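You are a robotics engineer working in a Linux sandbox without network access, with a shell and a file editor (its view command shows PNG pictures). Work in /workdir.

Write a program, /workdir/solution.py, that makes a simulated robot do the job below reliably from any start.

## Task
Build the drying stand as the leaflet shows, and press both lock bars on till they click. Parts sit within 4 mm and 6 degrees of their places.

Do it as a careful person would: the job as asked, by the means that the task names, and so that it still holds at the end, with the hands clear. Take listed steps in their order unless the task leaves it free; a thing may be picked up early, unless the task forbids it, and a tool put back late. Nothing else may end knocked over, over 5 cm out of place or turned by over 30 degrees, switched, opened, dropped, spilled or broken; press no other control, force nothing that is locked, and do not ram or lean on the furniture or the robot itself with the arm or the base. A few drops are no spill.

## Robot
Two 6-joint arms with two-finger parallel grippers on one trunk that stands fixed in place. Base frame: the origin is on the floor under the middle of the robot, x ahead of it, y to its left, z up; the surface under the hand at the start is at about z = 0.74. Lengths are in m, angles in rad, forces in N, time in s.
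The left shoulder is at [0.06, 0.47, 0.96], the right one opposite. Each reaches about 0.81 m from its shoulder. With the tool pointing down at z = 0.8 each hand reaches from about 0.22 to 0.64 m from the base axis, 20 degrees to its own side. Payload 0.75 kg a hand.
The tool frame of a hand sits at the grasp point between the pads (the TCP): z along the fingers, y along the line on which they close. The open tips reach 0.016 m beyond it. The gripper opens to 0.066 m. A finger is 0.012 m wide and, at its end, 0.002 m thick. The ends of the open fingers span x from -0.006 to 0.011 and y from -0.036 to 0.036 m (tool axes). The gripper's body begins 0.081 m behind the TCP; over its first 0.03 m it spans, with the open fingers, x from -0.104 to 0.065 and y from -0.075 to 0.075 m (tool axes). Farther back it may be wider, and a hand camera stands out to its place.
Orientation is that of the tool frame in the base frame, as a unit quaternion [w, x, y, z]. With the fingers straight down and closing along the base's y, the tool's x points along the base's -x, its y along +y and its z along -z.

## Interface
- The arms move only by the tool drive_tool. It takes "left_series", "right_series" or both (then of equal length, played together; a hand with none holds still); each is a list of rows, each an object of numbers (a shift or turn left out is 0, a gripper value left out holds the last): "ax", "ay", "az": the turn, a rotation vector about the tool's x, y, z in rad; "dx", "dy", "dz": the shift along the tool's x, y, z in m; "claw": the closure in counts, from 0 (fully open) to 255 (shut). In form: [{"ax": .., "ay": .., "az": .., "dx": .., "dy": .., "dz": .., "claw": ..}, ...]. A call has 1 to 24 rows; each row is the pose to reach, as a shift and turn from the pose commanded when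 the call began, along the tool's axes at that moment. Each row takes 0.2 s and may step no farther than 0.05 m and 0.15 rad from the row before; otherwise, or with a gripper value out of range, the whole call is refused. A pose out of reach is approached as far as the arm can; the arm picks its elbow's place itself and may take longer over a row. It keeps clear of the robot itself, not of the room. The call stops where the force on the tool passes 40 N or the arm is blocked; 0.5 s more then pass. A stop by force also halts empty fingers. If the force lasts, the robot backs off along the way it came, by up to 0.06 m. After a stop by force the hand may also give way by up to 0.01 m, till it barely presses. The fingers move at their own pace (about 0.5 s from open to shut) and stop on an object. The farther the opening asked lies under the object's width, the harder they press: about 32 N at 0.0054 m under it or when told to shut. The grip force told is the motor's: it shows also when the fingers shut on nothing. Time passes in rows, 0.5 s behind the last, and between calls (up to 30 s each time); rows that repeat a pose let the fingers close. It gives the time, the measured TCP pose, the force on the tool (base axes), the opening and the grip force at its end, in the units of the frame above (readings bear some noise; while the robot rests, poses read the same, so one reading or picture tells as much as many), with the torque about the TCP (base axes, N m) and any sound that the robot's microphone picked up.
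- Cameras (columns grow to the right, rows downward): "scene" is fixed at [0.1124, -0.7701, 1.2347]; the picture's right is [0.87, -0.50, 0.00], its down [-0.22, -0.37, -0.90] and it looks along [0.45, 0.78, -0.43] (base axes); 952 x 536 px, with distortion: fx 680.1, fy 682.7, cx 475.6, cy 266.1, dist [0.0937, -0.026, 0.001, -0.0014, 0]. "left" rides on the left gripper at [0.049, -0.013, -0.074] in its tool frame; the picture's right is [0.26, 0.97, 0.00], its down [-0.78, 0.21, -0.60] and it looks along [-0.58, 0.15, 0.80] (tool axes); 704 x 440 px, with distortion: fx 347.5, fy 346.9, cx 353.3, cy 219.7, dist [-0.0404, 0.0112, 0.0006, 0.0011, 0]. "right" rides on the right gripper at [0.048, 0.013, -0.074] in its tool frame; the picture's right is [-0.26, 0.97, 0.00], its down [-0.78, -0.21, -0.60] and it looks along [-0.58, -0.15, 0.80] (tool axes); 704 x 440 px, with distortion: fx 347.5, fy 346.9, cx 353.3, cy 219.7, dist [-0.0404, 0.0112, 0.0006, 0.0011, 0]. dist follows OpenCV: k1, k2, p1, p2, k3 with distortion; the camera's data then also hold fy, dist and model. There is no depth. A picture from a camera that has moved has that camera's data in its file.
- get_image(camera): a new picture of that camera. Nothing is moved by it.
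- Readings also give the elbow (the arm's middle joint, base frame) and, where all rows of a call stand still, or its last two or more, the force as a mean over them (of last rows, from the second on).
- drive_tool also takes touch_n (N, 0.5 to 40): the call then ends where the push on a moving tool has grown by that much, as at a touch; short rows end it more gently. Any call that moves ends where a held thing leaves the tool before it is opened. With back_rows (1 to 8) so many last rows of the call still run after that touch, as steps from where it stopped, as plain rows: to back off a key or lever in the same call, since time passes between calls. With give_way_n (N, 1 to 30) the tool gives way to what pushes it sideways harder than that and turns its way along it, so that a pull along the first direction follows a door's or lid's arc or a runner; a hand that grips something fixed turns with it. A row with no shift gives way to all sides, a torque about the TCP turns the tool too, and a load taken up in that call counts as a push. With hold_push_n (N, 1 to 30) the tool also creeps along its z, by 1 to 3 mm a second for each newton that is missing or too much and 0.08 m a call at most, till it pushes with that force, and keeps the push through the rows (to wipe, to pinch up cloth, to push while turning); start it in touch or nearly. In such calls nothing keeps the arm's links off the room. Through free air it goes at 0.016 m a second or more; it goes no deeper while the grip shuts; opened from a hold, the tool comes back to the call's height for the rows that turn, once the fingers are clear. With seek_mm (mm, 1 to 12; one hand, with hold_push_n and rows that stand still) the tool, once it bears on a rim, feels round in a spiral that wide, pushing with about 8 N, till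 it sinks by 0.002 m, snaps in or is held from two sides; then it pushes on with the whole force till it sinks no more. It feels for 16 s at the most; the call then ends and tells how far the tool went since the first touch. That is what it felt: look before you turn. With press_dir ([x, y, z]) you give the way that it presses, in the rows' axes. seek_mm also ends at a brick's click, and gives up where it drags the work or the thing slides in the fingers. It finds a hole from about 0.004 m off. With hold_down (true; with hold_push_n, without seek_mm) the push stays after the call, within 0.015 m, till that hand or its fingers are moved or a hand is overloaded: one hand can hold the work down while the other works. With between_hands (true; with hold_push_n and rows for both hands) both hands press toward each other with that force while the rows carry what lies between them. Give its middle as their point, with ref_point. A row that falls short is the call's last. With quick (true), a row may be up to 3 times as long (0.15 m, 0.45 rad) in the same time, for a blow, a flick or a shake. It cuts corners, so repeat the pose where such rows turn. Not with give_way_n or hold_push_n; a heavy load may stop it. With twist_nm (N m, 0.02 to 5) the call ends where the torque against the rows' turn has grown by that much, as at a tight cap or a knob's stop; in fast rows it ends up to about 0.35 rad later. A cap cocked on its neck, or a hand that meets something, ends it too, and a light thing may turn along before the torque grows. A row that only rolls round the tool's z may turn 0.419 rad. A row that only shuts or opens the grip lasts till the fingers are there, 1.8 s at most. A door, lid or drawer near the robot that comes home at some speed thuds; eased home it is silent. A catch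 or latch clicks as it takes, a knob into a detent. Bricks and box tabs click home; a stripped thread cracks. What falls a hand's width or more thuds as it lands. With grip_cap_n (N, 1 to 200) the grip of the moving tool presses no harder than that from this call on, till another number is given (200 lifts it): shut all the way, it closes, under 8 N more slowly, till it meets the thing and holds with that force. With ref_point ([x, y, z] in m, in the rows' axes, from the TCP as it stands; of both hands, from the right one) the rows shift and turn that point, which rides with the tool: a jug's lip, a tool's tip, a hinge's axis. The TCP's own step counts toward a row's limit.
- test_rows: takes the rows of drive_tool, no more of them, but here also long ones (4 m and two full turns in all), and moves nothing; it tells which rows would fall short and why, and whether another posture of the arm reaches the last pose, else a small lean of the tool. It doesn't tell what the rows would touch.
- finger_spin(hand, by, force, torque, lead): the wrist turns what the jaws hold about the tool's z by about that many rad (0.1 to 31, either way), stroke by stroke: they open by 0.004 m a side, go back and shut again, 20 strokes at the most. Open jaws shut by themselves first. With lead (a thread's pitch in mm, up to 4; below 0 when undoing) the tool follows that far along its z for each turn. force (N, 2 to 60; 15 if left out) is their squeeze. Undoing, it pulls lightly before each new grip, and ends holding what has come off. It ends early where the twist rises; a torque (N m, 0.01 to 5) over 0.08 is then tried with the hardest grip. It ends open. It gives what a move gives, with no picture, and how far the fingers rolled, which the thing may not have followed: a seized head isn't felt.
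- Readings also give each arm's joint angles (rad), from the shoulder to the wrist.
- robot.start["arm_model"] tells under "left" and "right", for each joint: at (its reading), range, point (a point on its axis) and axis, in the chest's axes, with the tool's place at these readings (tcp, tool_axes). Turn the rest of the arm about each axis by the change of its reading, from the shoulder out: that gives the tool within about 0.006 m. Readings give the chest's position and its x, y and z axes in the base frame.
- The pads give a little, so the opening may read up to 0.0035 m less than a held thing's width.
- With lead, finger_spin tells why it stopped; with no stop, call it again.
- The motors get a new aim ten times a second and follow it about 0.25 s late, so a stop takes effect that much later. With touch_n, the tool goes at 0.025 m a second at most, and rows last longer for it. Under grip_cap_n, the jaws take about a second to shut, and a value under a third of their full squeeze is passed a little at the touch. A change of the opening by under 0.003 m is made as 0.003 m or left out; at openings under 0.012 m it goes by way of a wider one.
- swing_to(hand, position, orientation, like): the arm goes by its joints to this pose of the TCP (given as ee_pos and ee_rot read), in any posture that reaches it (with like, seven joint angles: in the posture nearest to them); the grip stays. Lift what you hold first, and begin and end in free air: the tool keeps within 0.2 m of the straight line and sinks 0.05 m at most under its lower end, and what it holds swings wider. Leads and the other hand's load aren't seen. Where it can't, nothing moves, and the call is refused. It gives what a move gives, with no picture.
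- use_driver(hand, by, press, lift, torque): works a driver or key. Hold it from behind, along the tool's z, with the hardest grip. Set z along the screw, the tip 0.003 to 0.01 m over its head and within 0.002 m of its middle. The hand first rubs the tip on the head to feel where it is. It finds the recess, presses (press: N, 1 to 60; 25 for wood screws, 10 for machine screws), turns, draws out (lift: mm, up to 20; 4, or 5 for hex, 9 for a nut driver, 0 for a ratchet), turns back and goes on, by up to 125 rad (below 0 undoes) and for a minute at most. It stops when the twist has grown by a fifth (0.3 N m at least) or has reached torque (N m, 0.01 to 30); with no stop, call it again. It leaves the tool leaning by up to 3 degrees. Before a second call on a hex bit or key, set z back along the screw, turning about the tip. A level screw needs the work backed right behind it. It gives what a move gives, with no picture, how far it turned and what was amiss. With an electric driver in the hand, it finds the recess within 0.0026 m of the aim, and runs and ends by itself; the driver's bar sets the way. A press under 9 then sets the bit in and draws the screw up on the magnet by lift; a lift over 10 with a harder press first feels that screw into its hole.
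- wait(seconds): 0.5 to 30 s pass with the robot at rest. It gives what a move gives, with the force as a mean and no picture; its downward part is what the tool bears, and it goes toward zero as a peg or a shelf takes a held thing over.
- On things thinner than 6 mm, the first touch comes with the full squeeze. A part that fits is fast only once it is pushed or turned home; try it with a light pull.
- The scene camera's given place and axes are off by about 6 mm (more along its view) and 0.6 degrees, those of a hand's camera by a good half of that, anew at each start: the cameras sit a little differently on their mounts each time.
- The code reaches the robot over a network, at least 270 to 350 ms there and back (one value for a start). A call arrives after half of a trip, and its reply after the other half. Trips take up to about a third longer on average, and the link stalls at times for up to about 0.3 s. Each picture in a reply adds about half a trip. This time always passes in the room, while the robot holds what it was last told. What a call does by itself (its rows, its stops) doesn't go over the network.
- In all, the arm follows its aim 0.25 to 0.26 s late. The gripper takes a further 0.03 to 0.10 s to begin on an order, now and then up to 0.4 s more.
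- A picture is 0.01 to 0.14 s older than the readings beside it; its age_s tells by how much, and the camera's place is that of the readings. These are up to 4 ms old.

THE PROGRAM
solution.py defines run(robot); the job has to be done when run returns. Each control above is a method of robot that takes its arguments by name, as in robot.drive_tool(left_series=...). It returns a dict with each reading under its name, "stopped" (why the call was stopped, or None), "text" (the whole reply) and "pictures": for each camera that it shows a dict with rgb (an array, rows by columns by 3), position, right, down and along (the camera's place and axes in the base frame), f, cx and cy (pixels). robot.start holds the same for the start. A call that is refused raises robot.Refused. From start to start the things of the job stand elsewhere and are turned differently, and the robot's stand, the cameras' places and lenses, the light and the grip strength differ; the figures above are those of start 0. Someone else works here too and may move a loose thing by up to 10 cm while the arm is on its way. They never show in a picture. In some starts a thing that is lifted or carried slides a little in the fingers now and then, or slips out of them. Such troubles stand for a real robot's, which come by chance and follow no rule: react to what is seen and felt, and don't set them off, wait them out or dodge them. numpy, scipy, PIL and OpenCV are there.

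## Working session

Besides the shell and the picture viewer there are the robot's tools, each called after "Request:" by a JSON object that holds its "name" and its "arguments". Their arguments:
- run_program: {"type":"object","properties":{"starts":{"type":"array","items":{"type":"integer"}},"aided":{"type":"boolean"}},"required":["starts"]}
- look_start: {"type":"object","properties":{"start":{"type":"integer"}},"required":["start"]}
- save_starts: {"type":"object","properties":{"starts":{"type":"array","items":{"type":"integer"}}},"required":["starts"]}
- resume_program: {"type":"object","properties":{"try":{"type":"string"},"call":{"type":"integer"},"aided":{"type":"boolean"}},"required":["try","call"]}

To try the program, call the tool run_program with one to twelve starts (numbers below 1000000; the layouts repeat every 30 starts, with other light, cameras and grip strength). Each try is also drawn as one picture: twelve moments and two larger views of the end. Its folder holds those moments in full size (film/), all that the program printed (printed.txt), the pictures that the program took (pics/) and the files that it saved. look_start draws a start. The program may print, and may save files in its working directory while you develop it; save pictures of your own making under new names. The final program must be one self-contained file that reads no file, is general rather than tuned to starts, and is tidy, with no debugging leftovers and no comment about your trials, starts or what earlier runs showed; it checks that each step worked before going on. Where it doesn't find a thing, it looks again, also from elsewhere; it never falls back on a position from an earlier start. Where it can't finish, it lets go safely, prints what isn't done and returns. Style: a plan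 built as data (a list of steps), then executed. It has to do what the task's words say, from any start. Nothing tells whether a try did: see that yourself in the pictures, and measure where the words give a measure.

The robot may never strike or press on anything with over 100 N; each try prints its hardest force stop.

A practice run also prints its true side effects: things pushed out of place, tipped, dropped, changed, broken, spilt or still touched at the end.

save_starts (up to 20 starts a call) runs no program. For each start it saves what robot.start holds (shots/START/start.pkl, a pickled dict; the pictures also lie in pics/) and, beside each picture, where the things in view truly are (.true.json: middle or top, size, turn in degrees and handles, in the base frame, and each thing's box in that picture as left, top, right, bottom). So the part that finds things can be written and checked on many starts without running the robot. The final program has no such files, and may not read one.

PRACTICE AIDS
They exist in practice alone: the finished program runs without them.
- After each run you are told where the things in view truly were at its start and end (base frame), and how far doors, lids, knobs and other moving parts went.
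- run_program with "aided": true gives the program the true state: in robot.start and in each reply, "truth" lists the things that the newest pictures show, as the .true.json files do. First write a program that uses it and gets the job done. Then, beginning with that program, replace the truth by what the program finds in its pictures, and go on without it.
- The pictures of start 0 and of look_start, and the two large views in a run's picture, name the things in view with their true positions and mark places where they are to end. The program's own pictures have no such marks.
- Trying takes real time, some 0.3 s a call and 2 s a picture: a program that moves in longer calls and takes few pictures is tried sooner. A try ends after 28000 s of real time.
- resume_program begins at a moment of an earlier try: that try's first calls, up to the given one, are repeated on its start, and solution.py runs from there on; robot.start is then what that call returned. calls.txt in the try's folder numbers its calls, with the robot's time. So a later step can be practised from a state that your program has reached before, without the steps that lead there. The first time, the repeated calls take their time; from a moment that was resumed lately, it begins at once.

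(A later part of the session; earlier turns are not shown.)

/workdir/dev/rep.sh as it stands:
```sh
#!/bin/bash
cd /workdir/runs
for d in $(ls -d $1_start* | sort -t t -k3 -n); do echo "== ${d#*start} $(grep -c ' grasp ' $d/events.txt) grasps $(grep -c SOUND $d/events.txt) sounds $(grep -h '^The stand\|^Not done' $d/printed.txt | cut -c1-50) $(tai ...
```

Request:
{"name": "run_program", "arguments": {"starts": [30,43,47,37,55,40,33,41,46,50,31,57], "aided": true}}

```text
start 30: the program ran to its end; ended at 942 s after 400 calls; force stops 9, the hardest at 49 N; side effects: none; picture: runs/012_start30/film.png
truly, at the start (base frame, m): bamboo stand base middle [0.583, -0.09, 0.758], turned -90.0 degrees; drip tray middle [0.418, -0.09, 0.76], turned -88.0 degrees; stand upright middle [0.425, -0.298, 0.752], turned 2.0 degrees; stand upright middle [0.621, -0.298, 0.752], turned 2.0 degrees; bamboo rail middle [0.503, 0.169, 0.756], turned 0.0 degrees; bamboo rail middle [0.503, 0.135, 0.756], turned 0.0 degrees; bamboo rail middle [0.503, 0.101, 0.756], turned 0.0 degrees; bamboo rail middle [0.503, 0.067, 0.756], turned 0.0 degrees; lock bar middle [0.418, 0.026, 0.753], turned -90.0 degrees; lock bar middle [0.418, -0.206, 0.753], turned -90.0 degrees; stand parts board middle [0.523, -0.09, 0.748], turned -90.0 degrees
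truly, at the end (base frame, m): bamboo stand base middle [0.546, -0.079, 0.758], turned -110.0 degrees; drip tray middle [0.547, -0.079, 0.779], turned -110.0 degrees; stand upright middle [0.58, 0.015, 0.834], turned 70.0 degrees; stand upright middle [0.512, -0.173, 0.834], turned 70.0 degrees; bamboo rail middle [0.508, 0.173, 0.755], turned -1.0 degrees; bamboo rail middle [0.508, 0.139, 0.755], turned -1.0 degrees; bamboo rail middle [0.508, 0.105, 0.755], turned -1.0 degrees; bamboo rail middle [0.591, -0.096, 0.9], turned 70.0 degrees; lock bar middle [0.422, 0.032, 0.753], turned -91.0 degrees; lock bar middle [0.419, -0.201, 0.753], turned -91.0 degrees; yellow t-shirt middle [0.571, 0.349, 0.772], its own corners (two of the hem, then the upper outer ends) [[0.492, 0.345, 0.741], [0.564, 0.353, 0.741], [0.62, 0.251, 0.741], [0.516, 0.426, 0.741]], the middle of its top edge [0.655, 0.327, 0.745], 20% lying open

start 43: the program ran to its end; ended at 1100 s after 443 calls; force stops 0; side effects: none; picture: runs/012_start43/film.png
truly, at the start (base frame, m): bamboo stand base middle [0.598, 0.069, 0.758], turned -8.0 degrees; drip tray middle [0.368, 0.06, 0.76], turned -88.0 degrees; stand upright middle [0.375, -0.148, 0.752], turned 2.0 degrees; stand upright middle [0.571, -0.148, 0.752], turned 2.0 degrees; bamboo rail middle [0.453, 0.319, 0.756], turned 0.0 degrees; bamboo rail middle [0.453, 0.285, 0.756], turned 0.0 degrees; bamboo rail middle [0.453, 0.251, 0.756], turned 0.0 degrees; bamboo rail middle [0.453, 0.217, 0.756], turned 0.0 degrees; lock bar middle [0.368, 0.176, 0.753], turned -90.0 degrees; lock bar middle [0.368, -0.056, 0.753], turned -90.0 degrees; yellow t-shirt middle [0.521, 0.499, 0.772], its own corners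 (two of the hem, then the upper outer ends) [[0.442, 0.495, 0.741], [0.514, 0.503, 0.741], [0.57, 0.401, 0.741], [0.466, 0.576, 0.741]], the middle of its top edge [0.605, 0.477, 0.745], 20% lying open; stand parts board middle [0.473, 0.06, 0.748], turned -90.0 degrees
truly, at the end (base frame, m): bamboo stand base middle [0.505, 0.118, 0.758], turned 14.0 degrees; drip tray middle [0.504, 0.118, 0.779], turned 14.0 degrees; stand upright middle [0.408, 0.094, 0.834], turned 13.0 degrees; stand upright middle [0.602, 0.142, 0.834], turned 14.0 degrees; bamboo rail middle [0.493, 0.164, 0.9], turned -166.0 degrees; bamboo rail middle [0.515, 0.07, 0.9], turned -166.0 degrees; bamboo rail middle [0.504, 0.134, 0.9], turned -166.0 degrees; bamboo rail middle [0.508, 0.102, 0.9], turned -166.0 degrees; lock bar middle [0.368, 0.176, 0.753], turned -90.0 degrees; lock bar middle [0.602, 0.142, 0.916], turned 14.0 degrees; yellow t-shirt middle [0.521, 0.499, 0.772], its own corners (two of the hem, then the upper outer ends) [[0.442, 0.495, 0.741], [0.514, 0.503, 0.741], [0.57, 0.401, 0.741], [0.466, 0.576, 0.741]], the middle of its top edge [0.605, 0.477, 0.745], 20% lying open

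start 47: the program did not end by itself; ended at 108 s after 52 calls; force stops 0; side effects: none; picture: runs/012_start47/film.png
truly, at the start (base frame, m): bamboo stand base middle [0.483, -0.04, 0.758], turned -90.0 degrees; drip tray middle [0.318, -0.04, 0.76], turned -88.0 degrees; stand upright middle [0.325, -0.248, 0.752], turned 2.0 degrees; stand upright middle [0.521, -0.248, 0.752], turned 2.0 degrees; bamboo rail middle [0.403, 0.219, 0.756], turned 0.0 degrees; bamboo rail middle [0.415, 0.249, 0.748], turned 0.0 degrees; bamboo rail middle [0.403, 0.151, 0.756], turned 0.0 degrees; bamboo rail middle [0.403, 0.117, 0.756], turned 0.0 degrees; lock bar middle [0.318, 0.076, 0.753], turned -90.0 degrees; lock bar middle [0.318, -0.156, 0.753], turned -90.0 degrees; stand parts board middle [0.423, -0.04, 0.748], turned -90.0 degrees; yellow t-shirt middle [0.471, 0.399, 0.772], its own corners (two of the hem, then the upper outer ends) [[0.392, 0.395, 0.741], [0.464, 0.403, 0.741], [0.52, 0.301, 0.741], [0.416, 0.476, 0.741]], the middle of its top edge [0.555, 0.377, 0.745], 20% lying open
truly, at the end (base frame, m): bamboo stand base middle [0.483, -0.04, 0.758], turned -90.0 degrees; drip tray middle [0.483, -0.04, 0.779], turned -89.0 degrees; stand upright middle [0.326, -0.248, 0.752], turned 3.0 degrees; stand upright middle [0.521, -0.248, 0.752], turned 3.0 degrees; bamboo rail middle [0.403, 0.219, 0.756], turned 0.0 degrees; bamboo rail middle [0.415, 0.249, 0.748], turned 0.0 degrees; bamboo rail middle [0.403, 0.151, 0.756], turned 0.0 degrees; bamboo rail middle [0.403, 0.117, 0.756], turned 0.0 degrees; lock bar middle [0.318, 0.076, 0.753], turned -90.0 degrees; lock bar middle [0.318, -0.156, 0.753], turned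 -90.0 degrees; stand parts board middle [0.423, -0.04, 0.748], turned -90.0 degrees; drying stand leaflet middle [0.766, 0.048, 0.873], turned -85.0 degrees; yellow t-shirt middle [0.471, 0.399, 0.772], its own corners (two of the hem, then the upper outer ends) [[0.392, 0.395, 0.741], [0.464, 0.403, 0.741], [0.52, 0.301, 0.741], [0.416, 0.476, 0.741]], the middle of its top edge [0.555, 0.377, 0.745], 20% lying open

start 37: the program ran to its end; ended at 742 s after 325 calls; force stops 0; side effects: none; picture: runs/012_start37/film.png
truly, at the start (base frame, m): bamboo stand base middle [0.483, -0.14, 0.758], turned -90.0 degrees; drip tray middle [0.318, -0.14, 0.76], turned -88.0 degrees; stand upright middle [0.326, -0.348, 0.752], turned 2.0 degrees; stand upright middle [0.522, -0.348, 0.752], turned 2.0 degrees; bamboo rail middle [0.403, 0.119, 0.756], turned 0.0 degrees; bamboo rail middle [0.403, 0.085, 0.756], turned 0.0 degrees; bamboo rail middle [0.403, 0.051, 0.756], turned 0.0 degrees; bamboo rail middle [0.403, 0.017, 0.756], turned 0.0 degrees; lock bar middle [0.318, -0.024, 0.753], turned -90.0 degrees; lock bar middle [0.318, -0.256, 0.753], turned -90.0 degrees; stand parts board middle [0.423, -0.14, 0.748], turned -90.0 degrees; yellow t-shirt middle [0.471, 0.3, 0.772], its own corners (two of the hem, then the upper outer ends) [[0.392, 0.295, 0.741], [0.464, 0.304, 0.741], [0.52, 0.201, 0.741], [0.416, 0.376, 0.741]], the middle of its top edge [0.555, 0.277, 0.745], 20% lying open; drying stand leaflet middle [0.753, -0.179, 0.873], turned -91.0 degrees
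truly, at the end (base frame, m): bamboo stand base middle [0.483, -0.14, 0.758], turned -90.0 degrees; drip tray middle [0.483, -0.14, 0.779], turned 90.0 degrees; stand upright middle [0.483, -0.04, 0.834], turned 90.0 degrees; stand upright middle [0.483, -0.24, 0.834], turned 90.0 degrees; bamboo rail middle [0.434, -0.14, 0.9], turned -90.0 degrees; bamboo rail middle [0.466, -0.14, 0.9], turned 90.0 degrees; bamboo rail middle [0.499, -0.14, 0.9], turned 90.0 degrees; bamboo rail middle [0.53, -0.139, 0.9], turned 90.0 degrees; lock bar middle [0.483, -0.04, 0.916], turned -90.0 degrees; lock bar middle [0.483, -0.24, 0.916], turned -90.0 degrees; yellow t-shirt middle [0.471, 0.3, 0.772], its own corners (two of the hem, then the upper outer ends) [[0.392, 0.295, 0.741], [0.464, 0.304, 0.741], [0.52, 0.201, 0.741], [0.416, 0.376, 0.741]], the middle of its top edge [0.555, 0.277, 0.745], 20% lying open; stand parts board middle [0.423, -0.14, 0.748], turned -90.0 degrees

start 55: the program did not end by itself; ended at 158 s after 62 calls; force stops 0; side effects: none; picture: runs/012_start55/film.png
truly, at the start (base frame, m): bamboo stand base middle [0.538, 0.02, 0.758], turned 153.0 degrees; drip tray middle [0.318, 0.01, 0.76], turned -88.0 degrees; stand upright middle [0.325, -0.198, 0.752], turned 2.0 degrees; stand upright middle [0.521, -0.198, 0.752], turned 2.0 degrees; bamboo rail middle [0.403, 0.269, 0.756], turned 0.0 degrees; bamboo rail middle [0.403, 0.235, 0.756], turned 0.0 degrees; bamboo rail middle [0.403, 0.201, 0.756], turned 0.0 degrees; bamboo rail middle [0.403, 0.167, 0.756], turned 0.0 degrees; lock bar middle [0.318, 0.126, 0.753], turned -90.0 degrees; lock bar middle [0.318, -0.106, 0.753], turned -90.0 degrees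; stand parts board middle [0.423, 0.01, 0.748], turned -90.0 degrees; yellow t-shirt middle [0.471, 0.449, 0.772], its own corners (two of the hem, then the upper outer ends) [[0.392, 0.445, 0.741], [0.464, 0.453, 0.741], [0.52, 0.351, 0.741], [0.416, 0.526, 0.741]], the middle of its top edge [0.555, 0.427, 0.745], 20% lying open
truly, at the end (base frame, m): bamboo stand base middle [0.538, 0.02, 0.758], turned 153.0 degrees; drip tray middle [0.537, 0.021, 0.779], turned -27.0 degrees; stand upright middle [0.326, -0.198, 0.752], turned 2.0 degrees; stand upright middle [0.522, -0.198, 0.752], turned 2.0 degrees; bamboo rail middle [0.403, 0.269, 0.756], turned 0.0 degrees; bamboo rail middle [0.403, 0.235, 0.756], turned 0.0 degrees; bamboo rail middle [0.403, 0.201, 0.756], turned 0.0 degrees; bamboo rail middle [0.403, 0.167, 0.756], turned 0.0 degrees; lock bar middle [0.318, 0.126, 0.753], turned -90.0 degrees; lock bar middle [0.318, -0.106, 0.753], turned -90.0 degrees; stand parts board middle [0.423, 0.01, 0.748], turned -90.0 degrees; drying stand leaflet middle [0.786, 0.01, 0.873], turned -90.0 degrees; yellow t-shirt middle [0.471, 0.449, 0.772], its own corners (two of the hem, then the upper outer ends) [[0.392, 0.445, 0.741], [0.464, 0.453, 0.741], [0.52, 0.351, 0.741], [0.416, 0.526, 0.741]], the middle of its top edge [0.555, 0.427, 0.745], 20% lying open

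start 40: the program ran to its end; ended at 616 s after 276 calls; force stops 6, the hardest at 40 N; side effects: none; picture: runs/012_start40/film.png
truly, at the start (base frame, m): bamboo stand base middle [0.583, -0.09, 0.758], turned -90.0 degrees; drip tray middle [0.418, -0.09, 0.76], turned -88.0 degrees; stand upright middle [0.425, -0.298, 0.752], turned 2.0 degrees; stand upright middle [0.621, -0.298, 0.752], turned 2.0 degrees; bamboo rail middle [0.477, 0.194, 0.751], turned -176.0 degrees; bamboo rail middle [0.503, 0.135, 0.756], turned 0.0 degrees; bamboo rail middle [0.503, 0.101, 0.756], turned 0.0 degrees; bamboo rail middle [0.503, 0.067, 0.756], turned 0.0 degrees; lock bar middle [0.418, 0.026, 0.753], turned -90.0 degrees; lock bar middle [0.418, -0.206, 0.753], turned -90.0 degrees; yellow t-shirt middle [0.571, 0.349, 0.772], its own corners (two of the hem, then the upper outer ends) [[0.492, 0.345, 0.741], [0.564, 0.353, 0.741], [0.62, 0.251, 0.741], [0.516, 0.426, 0.741]], the middle of its top edge [0.655, 0.327, 0.745], 20% lying open; stand parts board middle [0.523, -0.09, 0.748], turned -90.0 degrees
truly, at the end (base frame, m): bamboo stand base middle [0.543, -0.083, 0.758], turned -109.0 degrees; drip tray middle [0.544, -0.084, 0.779], turned -109.0 degrees; stand upright middle [0.576, 0.011, 0.834], turned 70.0 degrees; stand upright middle [0.51, -0.178, 0.834], turned 71.0 degrees; bamboo rail middle [0.478, 0.193, 0.751], turned -177.0 degrees; bamboo rail middle [0.504, 0.135, 0.755], turned 0.0 degrees; bamboo rail middle [0.504, 0.101, 0.755], turned 0.0 degrees; bamboo rail middle [0.505, 0.066, 0.755], turned 0.0 degrees; lock bar middle [0.419, 0.027, 0.753], turned -90.0 degrees; lock bar middle [0.418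, -0.205, 0.753], turned -90.0 degrees; yellow t-shirt middle [0.571, 0.349, 0.772], its own corners (two of the hem, then the upper outer ends) [[0.492, 0.345, 0.741], [0.564, 0.353, 0.741], [0.62, 0.251, 0.741], [0.516, 0.426, 0.741]], the middle of its top edge [0.655, 0.327, 0.745], 20% lying open
truly, parts that move: blue mailer right inner wall turns from 90 (shut) to 0 (open) degrees: 0 at the start, 0 to 0 on the way, 0 at the end

start 33: the program ran to its end; ended at 682 s after 330 calls; force stops 0; side effects: none; picture: runs/012_start33/film.png
truly, at the start (base frame, m): bamboo stand base middle [0.483, -0.04, 0.758], turned -90.0 degrees; drip tray middle [0.345, -0.044, 0.76], turned -88.0 degrees; stand upright middle [0.326, -0.248, 0.752], turned 2.0 degrees; stand upright middle [0.522, -0.248, 0.752], turned 2.0 degrees; bamboo rail middle [0.403, 0.219, 0.756], turned 0.0 degrees; bamboo rail middle [0.403, 0.185, 0.756], turned 0.0 degrees; bamboo rail middle [0.403, 0.151, 0.756], turned 0.0 degrees; bamboo rail middle [0.403, 0.117, 0.756], turned 0.0 degrees; lock bar middle [0.318, 0.076, 0.753], turned -90.0 degrees; lock bar middle [0.318, -0.156, 0.753], turned -90.0 degrees; stand parts board middle [0.423, -0.04, 0.748], turned -90.0 degrees; yellow t-shirt middle [0.471, 0.4, 0.772], its own corners (two of the hem, then the upper outer ends) [[0.392, 0.395, 0.741], [0.464, 0.404, 0.741], [0.52, 0.301, 0.741], [0.416, 0.476, 0.741]], the middle of its top edge [0.555, 0.377, 0.745], 20% lying open
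truly, at the end (base frame, m): bamboo stand base middle [0.483, -0.04, 0.758], turned -90.0 degrees; drip tray middle [0.482, -0.04, 0.779], turned -90.0 degrees; stand upright middle [0.483, 0.06, 0.834], turned 90.0 degrees; stand upright middle [0.483, -0.14, 0.834], turned 90.0 degrees; bamboo rail middle [0.531, -0.042, 0.9], turned 90.0 degrees; bamboo rail middle [0.435, -0.042, 0.9], turned 90.0 degrees; bamboo rail middle [0.467, -0.041, 0.9], turned -90.0 degrees; bamboo rail middle [0.499, -0.043, 0.9], turned -90.0 degrees; lock bar middle [0.483, 0.06, 0.916], turned -89.0 degrees; lock bar middle [0.483, -0.141, 0.916], turned -90.0 degrees; yellow t-shirt middle [0.471, 0.4, 0.772], its own corners (two of the hem, then the upper outer ends) [[0.392, 0.395, 0.741], [0.464, 0.404, 0.741], [0.52, 0.301, 0.741], [0.416, 0.476, 0.741]], the middle of its top edge [0.555, 0.377, 0.745], 20% lying open

start 41: the program ran to its end; ended at 730 s after 345 calls; force stops 0; side effects: none; picture: runs/012_start41/film.png
truly, at the start (base frame, m): bamboo stand base middle [0.533, 0.06, 0.758], turned -90.0 degrees; drip tray middle [0.362, 0.079, 0.76], turned 8.0 degrees; stand upright middle [0.375, -0.148, 0.752], turned 2.0 degrees; stand upright middle [0.571, -0.148, 0.752], turned 2.0 degrees; bamboo rail middle [0.453, 0.319, 0.756], turned 0.0 degrees; bamboo rail middle [0.453, 0.285, 0.756], turned 0.0 degrees; bamboo rail middle [0.453, 0.251, 0.756], turned 0.0 degrees; bamboo rail middle [0.453, 0.217, 0.756], turned 0.0 degrees; lock bar middle [0.368, 0.176, 0.753], turned -90.0 degrees; lock bar middle [0.368, -0.056, 0.753], turned -90.0 degrees; stand parts board middle [0.473, 0.06, 0.748], turned -90.0 degrees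; yellow t-shirt middle [0.521, 0.499, 0.772], its own corners (two of the hem, then the upper outer ends) [[0.442, 0.495, 0.741], [0.514, 0.503, 0.741], [0.57, 0.401, 0.741], [0.466, 0.576, 0.741]], the middle of its top edge [0.605, 0.477, 0.745], 20% lying open
truly, at the end (base frame, m): bamboo stand base middle [0.533, 0.06, 0.758], turned -90.0 degrees; drip tray middle [0.532, 0.061, 0.779], turned -90.0 degrees; stand upright middle [0.533, -0.04, 0.834], turned 90.0 degrees; stand upright middle [0.532, 0.16, 0.834], turned -90.0 degrees; bamboo rail middle [0.485, 0.06, 0.9], turned 90.0 degrees; bamboo rail middle [0.517, 0.062, 0.9], turned 90.0 degrees; bamboo rail middle [0.549, 0.06, 0.9], turned 90.0 degrees; bamboo rail middle [0.581, 0.061, 0.9], turned -90.0 degrees; lock bar middle [0.532, 0.16, 0.916], turned -90.0 degrees; lock bar middle [0.533, -0.04, 0.916], turned -90.0 degrees; yellow t-shirt middle [0.521, 0.499, 0.772], its own corners (two of the hem, then the upper outer ends) [[0.442, 0.495, 0.741], [0.514, 0.503, 0.741], [0.57, 0.401, 0.741], [0.466, 0.576, 0.741]], the middle of its top edge [0.605, 0.477, 0.745], 20% lying open
truly, parts that move: blue mailer right front ear turns from 90 (shut) to 0 (open) degrees: -0 at the start, -0 to -0 on the way, -0 at the end; blue mailer right inner wall turns from 90 (shut) to 0 (open) degrees: 0 at the start, 0 to 0 on the way, 0 at the end

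start 46: the program ran to its end; ended at 787 s after 313 calls; force stops 0; side effects: none; picture: runs/012_start46/film.png
truly, at the start (base frame, m): bamboo stand base middle [0.533, -0.09, 0.758], turned -90.0 degrees; drip tray middle [0.368, -0.09, 0.76], turned -88.0 degrees; stand upright middle [0.375, -0.298, 0.752], turned 2.0 degrees; stand upright middle [0.571, -0.298, 0.752], turned 2.0 degrees; bamboo rail middle [0.453, 0.169, 0.756], turned 0.0 degrees; bamboo rail middle [0.462, 0.215, 0.748], turned -178.0 degrees; bamboo rail middle [0.453, 0.101, 0.756], turned 0.0 degrees; bamboo rail middle [0.453, 0.067, 0.756], turned 0.0 degrees; lock bar middle [0.368, 0.026, 0.753], turned -90.0 degrees; lock bar middle [0.368, -0.206, 0.753], turned -90.0 degrees; stand parts board middle [0.473, -0.09, 0.748], turned -90.0 degrees; yellow t-shirt middle [0.521, 0.349, 0.772], its own corners (two of the hem, then the upper outer ends) [[0.442, 0.345, 0.741], [0.514, 0.353, 0.741], [0.57, 0.251, 0.741], [0.466, 0.426, 0.741]], the middle of its top edge [0.605, 0.327, 0.745], 20% lying open
truly, at the end (base frame, m): bamboo stand base middle [0.459, -0.129, 0.758], turned -32.0 degrees; drip tray middle [0.46, -0.13, 0.779], turned -31.0 degrees; stand upright middle [0.544, -0.182, 0.834], turned -32.0 degrees; stand upright middle [0.374, -0.077, 0.834], turned -32.0 degrees; bamboo rail middle [0.468, -0.116, 0.9], turned -32.0 degrees; bamboo rail middle [0.462, 0.215, 0.748], turned -178.0 degrees; bamboo rail middle [0.45, -0.142, 0.9], turned -32.0 degrees; bamboo rail middle [0.434, -0.17, 0.9], turned -32.0 degrees; lock bar middle [0.368, 0.026, 0.753], turned -90.0 degrees; lock bar middle [0.368, -0.206, 0.753], turned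 -90.0 degrees; yellow t-shirt middle [0.521, 0.349, 0.772], its own corners (two of the hem, then the upper outer ends) [[0.442, 0.345, 0.741], [0.514, 0.353, 0.741], [0.57, 0.251, 0.741], [0.466, 0.426, 0.741]], the middle of its top edge [0.605, 0.327, 0.745], 20% lying open; stand parts board middle [0.473, -0.09, 0.748], turned -90.0 degrees
truly, parts that move: blue mailer right front ear turns from 90 (shut) to 0 (open) degrees: -0 at the start, -0 to -0 on the way, -0 at the end; blue mailer right wall top turns from 90 (shut) to 0 (open) degrees: 0 at the start, 0 to 0 on the way, 0 at the end; blue mailer right inner wall turns from 90 (shut) to 0 (open) degrees: 0 at the start, 0 to 0 on the way, 0 at the end

start 50: the program ran to its end; ended at 685 s after 331 calls; force stops 0; side effects: none; picture: runs/012_start50/film.png
truly, at the start (base frame, m): bamboo stand base middle [0.483, -0.04, 0.758], turned -90.0 degrees; drip tray middle [0.318, -0.04, 0.76], turned -88.0 degrees; stand upright middle [0.326, -0.248, 0.752], turned 2.0 degrees; stand upright middle [0.522, -0.248, 0.752], turned 2.0 degrees; bamboo rail middle [0.403, 0.219, 0.756], turned 0.0 degrees; bamboo rail middle [0.402, 0.261, 0.748], turned -178.0 degrees; bamboo rail middle [0.403, 0.151, 0.756], turned 0.0 degrees; bamboo rail middle [0.403, 0.117, 0.756], turned 0.0 degrees; lock bar middle [0.318, 0.076, 0.753], turned -90.0 degrees; lock bar middle [0.318, -0.156, 0.753], turned -90.0 degrees; stand parts board middle [0.423, -0.04, 0.748], turned -90.0 degrees; yellow t-shirt middle [0.471, 0.4, 0.772], its own corners (two of the hem, then the upper outer ends) [[0.392, 0.395, 0.741], [0.464, 0.404, 0.741], [0.52, 0.301, 0.741], [0.416, 0.476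, 0.741]], the middle of its top edge [0.555, 0.377, 0.745], 20% lying open
truly, at the end (base frame, m): bamboo stand base middle [0.483, -0.04, 0.758], turned -90.0 degrees; drip tray middle [0.483, -0.039, 0.779], turned -90.0 degrees; stand upright middle [0.483, 0.06, 0.834], turned 90.0 degrees; stand upright middle [0.483, -0.139, 0.835], turned 91.0 degrees; bamboo rail middle [0.499, -0.041, 0.9], turned 90.0 degrees; bamboo rail middle [0.531, -0.04, 0.9], turned -90.0 degrees; bamboo rail middle [0.435, -0.04, 0.9], turned -90.0 degrees; bamboo rail middle [0.467, -0.04, 0.9], turned -90.0 degrees; lock bar middle [0.483, 0.06, 0.916], turned -90.0 degrees; lock bar middle [0.483, -0.138, 0.916], turned -89.0 degrees; yellow t-shirt middle [0.471, 0.4, 0.772], its own corners (two of the hem, then the upper outer ends) [[0.392, 0.395, 0.741], [0.464, 0.404, 0.741], [0.52, 0.301, 0.741], [0.416, 0.476, 0.741]], the middle of its top edge [0.555, 0.377, 0.745], 20% lying open

start 31: the program ran to its end; ended at 828 s after 365 calls; force stops 0; side effects: none; picture: runs/012_start31/film.png
truly, at the start (base frame, m): bamboo stand base middle [0.593, -0.044, 0.758], turned -83.0 degrees; drip tray middle [0.318, -0.04, 0.76], turned -88.0 degrees; stand upright middle [0.326, -0.248, 0.752], turned 3.0 degrees; stand upright middle [0.522, -0.248, 0.752], turned 3.0 degrees; bamboo rail middle [0.403, 0.219, 0.756], turned 0.0 degrees; bamboo rail middle [0.403, 0.185, 0.756], turned 0.0 degrees; bamboo rail middle [0.403, 0.151, 0.756], turned 0.0 degrees; bamboo rail middle [0.403, 0.117, 0.756], turned 0.0 degrees; lock bar middle [0.318, 0.076, 0.753], turned -90.0 degrees; lock bar middle [0.318, -0.156, 0.753], turned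 -90.0 degrees; stand parts board middle [0.423, -0.04, 0.748], turned -90.0 degrees; yellow t-shirt middle [0.471, 0.4, 0.772], its own corners (two of the hem, then the upper outer ends) [[0.392, 0.395, 0.741], [0.464, 0.404, 0.741], [0.52, 0.301, 0.741], [0.416, 0.476, 0.741]], the middle of its top edge [0.555, 0.377, 0.745], 20% lying open; drying stand leaflet middle [0.786, -0.04, 0.873], turned -90.0 degrees
truly, at the end (base frame, m): bamboo stand base middle [0.49, -0.028, 0.758], turned -79.0 degrees; drip tray middle [0.49, -0.029, 0.779], turned -80.0 degrees; stand upright middle [0.509, -0.127, 0.834], turned 101.0 degrees; stand upright middle [0.472, 0.07, 0.834], turned -79.0 degrees; bamboo rail middle [0.443, -0.037, 0.9], turned 101.0 degrees; bamboo rail middle [0.475, -0.029, 0.9], turned 101.0 degrees; bamboo rail middle [0.506, -0.024, 0.9], turned -79.0 degrees; bamboo rail middle [0.538, -0.018, 0.9], turned -79.0 degrees; lock bar middle [0.472, 0.07, 0.916], turned -79.0 degrees; lock bar middle [0.509, -0.127, 0.916], turned 101.0 degrees; yellow t-shirt middle [0.471, 0.4, 0.772], its own corners (two of the hem, then the upper outer ends) [[0.392, 0.395, 0.741], [0.464, 0.404, 0.741], [0.52, 0.301, 0.741], [0.416, 0.476, 0.741]], the middle of its top edge [0.555, 0.377, 0.745], 20% lying open

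start 57: the program ran to its end; ended at 753 s after 345 calls; force stops 0; side effects: none; picture: runs/012_start57/film.png
truly, at the start (base frame, m): bamboo stand base middle [0.483, -0.09, 0.758], turned -90.0 degrees; drip tray middle [0.318, -0.09, 0.76], turned -88.0 degrees; stand upright middle [0.325, -0.298, 0.752], turned 2.0 degrees; stand upright middle [0.521, -0.298, 0.752], turned 2.0 degrees; bamboo rail middle [0.39, 0.204, 0.748], turned -180.0 degrees; bamboo rail middle [0.403, 0.135, 0.756], turned 0.0 degrees; bamboo rail middle [0.403, 0.101, 0.756], turned 0.0 degrees; bamboo rail middle [0.403, 0.067, 0.756], turned 0.0 degrees; lock bar middle [0.318, 0.026, 0.753], turned -90.0 degrees; lock bar middle [0.318, -0.206, 0.753], turned -90.0 degrees; yellow t-shirt middle [0.471, 0.349, 0.772], its own corners (two of the hem, then the upper outer ends) [[0.392, 0.345, 0.741], [0.464, 0.353, 0.741], [0.52, 0.251, 0.741], [0.416, 0.426, 0.741]], the middle of its top edge [0.555, 0.327, 0.745], 20% lying open; stand parts board middle [0.423, -0.09, 0.748], turned -90.0 degrees
truly, at the end (base frame, m): bamboo stand base middle [0.483, -0.09, 0.758], turned -90.0 degrees; drip tray middle [0.483, -0.09, 0.779], turned 90.0 degrees; stand upright middle [0.483, 0.01, 0.834], turned 90.0 degrees; stand upright middle [0.482, -0.19, 0.834], turned 90.0 degrees; bamboo rail middle [0.467, -0.091, 0.9], turned -90.0 degrees; bamboo rail middle [0.435, -0.09, 0.9], turned -90.0 degrees; bamboo rail middle [0.499, -0.091, 0.9], turned -90.0 degrees; bamboo rail middle [0.531, -0.092, 0.9], turned 90.0 degrees; lock bar middle [0.482, -0.19, 0.916], turned -90.0 degrees; lock bar middle [0.483, 0.01, 0.916], turned -90.0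 degrees; yellow t-shirt middle [0.471, 0.349, 0.772], its own corners (two of the hem, then the upper outer ends) [[0.392, 0.345, 0.741], [0.464, 0.353, 0.741], [0.52, 0.251, 0.741], [0.416, 0.426, 0.741]], the middle of its top edge [0.555, 0.327, 0.745], 20% lying open; stand parts board middle [0.423, -0.09, 0.748], turned -90.0 degrees
truly, parts that move: blue mailer right front ear turns from 90 (shut) to 0 (open) degrees: -0 at the start, -0 to -0 on the way, -0 at the end; blue mailer right inner wall turns from 90 (shut) to 0 (open) degrees: 0 at the start, 0 to 0 on the way, 0 at the end
```

```bash
cd /workdir/dev; ./rep.sh 012; wc -l src/*
```

```text
== 30 28 grasps 0 sounds Not done: lay rail 2 into its notches; lay rail 3  c400 L86 t942
c178 L37 t473 STOP stopped in row 11 (right hand): the held thing left the tool; the commanded pose is now the measured one
c179 L37 t474 TROUBLE the upright is not between the fingers
c226 L46 t580 TROUBLE the fingers did not get down beside the rail
c234 L48 t596 TROUBLE the fingers did not get down beside the rail
c242 L50 t611 TROUBLE the fingers did not get down beside the rail
== 31 12 grasps 2 sounds The stand is built, and both lock bars have clicke c365 L76 t828
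== 33 10 grasps 2 sounds The stand is built, and both lock bars have clicke c330 L69 t682
== 37 9 grasps 2 sounds The stand is built, and both lock bars have clicke c325 L66 t742
== 40 17 grasps 0 sounds Not done: lay rail 1 into its notches; lay rail 2  c276 L61 t616
c200 L43 t480 STOP stopped in row 3 (right hand): the force on the tool passed its limit at 40 N (the readings are from after the 
c201 L43 t481 TROUBLE the right arm was stopped in row 3 (right hand): the force on the tool passed its limit at 40 N (the reading
c208 L45 t493 STOP stopped in row 3 (right hand): the force on the tool passed its limit at 40 N (the readings are from after the 
c209 L45 t494 TROUBLE the right arm was stopped in row 3 (right hand): the force on the tool passed its limit at 40 N (the reading
c216 L47 t507 STOP stopped in row 3 (right hand): the force on the tool passed its limit at 40 N (the readings are from after the 
== 41 11 grasps 2 sounds The stand is built, and both lock bars have clicke c345 L72 t730
c268 L57 t570 TROUBLE the bar is not where it was
== 43 20 grasps 1 sounds Not done: set lock bar 2 on its pegs; press both l c443 L95 t1099
c156 L36 t516 TROUBLE the fingers did not get down beside the upright
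c167 L38 t537 STOP stopped in row 5 (left hand): the held thing left the tool; the commanded pose is now the measured one
c168 L38 t538 TROUBLE the upright is not between the fingers
c203 L46 t606 TROUBLE the upright is not where it was
c321 L70 t835 TROUBLE the rail is not between the fingers
== 46 12 grasps 0 sounds Not done: lay rail 4 into its notches; set lock ba c313 L65 t787
c36 L11 t94 STOP stopped in row 6 (right hand): the held thing left the tool; the commanded pose is now the measured one
c275 L58 t709 TROUBLE the rail is not between the fingers
== 47  grasps  sounds  
== 50 11 grasps 2 sounds The stand is built, and both lock bars have clicke c331 L71 t684
c140 L33 t313 TROUBLE the rail is not where it was
== 55  grasps  sounds  
== 57 11 grasps 2 sounds Not done: stand upright 2 in its slot c345 L70 t752
c154 L34 t346 TROUBLE the fingers did not get down beside the rail
   128 src/a_geom.py
   259 src/b_shapes.py
    92 src/c_filter.py
   228 src/d_vision.py
   160 src/e_kin.py
   298 src/f_world.py
    92 src/g_space.py
   110 src/h_rig.py
   325 src/i_plan.py
   296 src/j_hands.py
   175 src/k_job.py
  2163 totalgrep: 012_start47/events.txt: No such file or directory
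grep: 012_start47/events.txt: No such file or directory
tail: cannot open '012_start47/events.txt' for reading: No such file or directory
grep: 012_start47/events.txt: No such file or directory
grep: 012_start55/events.txt: No such file or directory
grep: 012_start55/events.txt: No such file or directory
tail: cannot open '012_start55/events.txt' for reading: No such file or directory
grep: 012_start55/events.txt: No such file or directory
```

```bash
cd /workdir; for s in 47 55; do echo == $s; tail -20 runs/012_start$s/printed.txt; ls runs/012_start$s; tail -5 runs/012_start$s/calls.txt; done
```

```text
== 47
calls.txt
film
film.png
pics
printed.txt
solution.py
48 102.9 s drive_tool
49 104.3 s drive_tool
50 107.2 s drive_tool
51 107.5 s get_image
52 108.0 s get_image
== 55
calls.txt
film
film.png
pics
printed.txt
solution.py
58 152.1 s drive_tool
59 154.3 s drive_tool
60 157.2 s drive_tool
61 157.5 s get_image
62 157.9 s get_image
```

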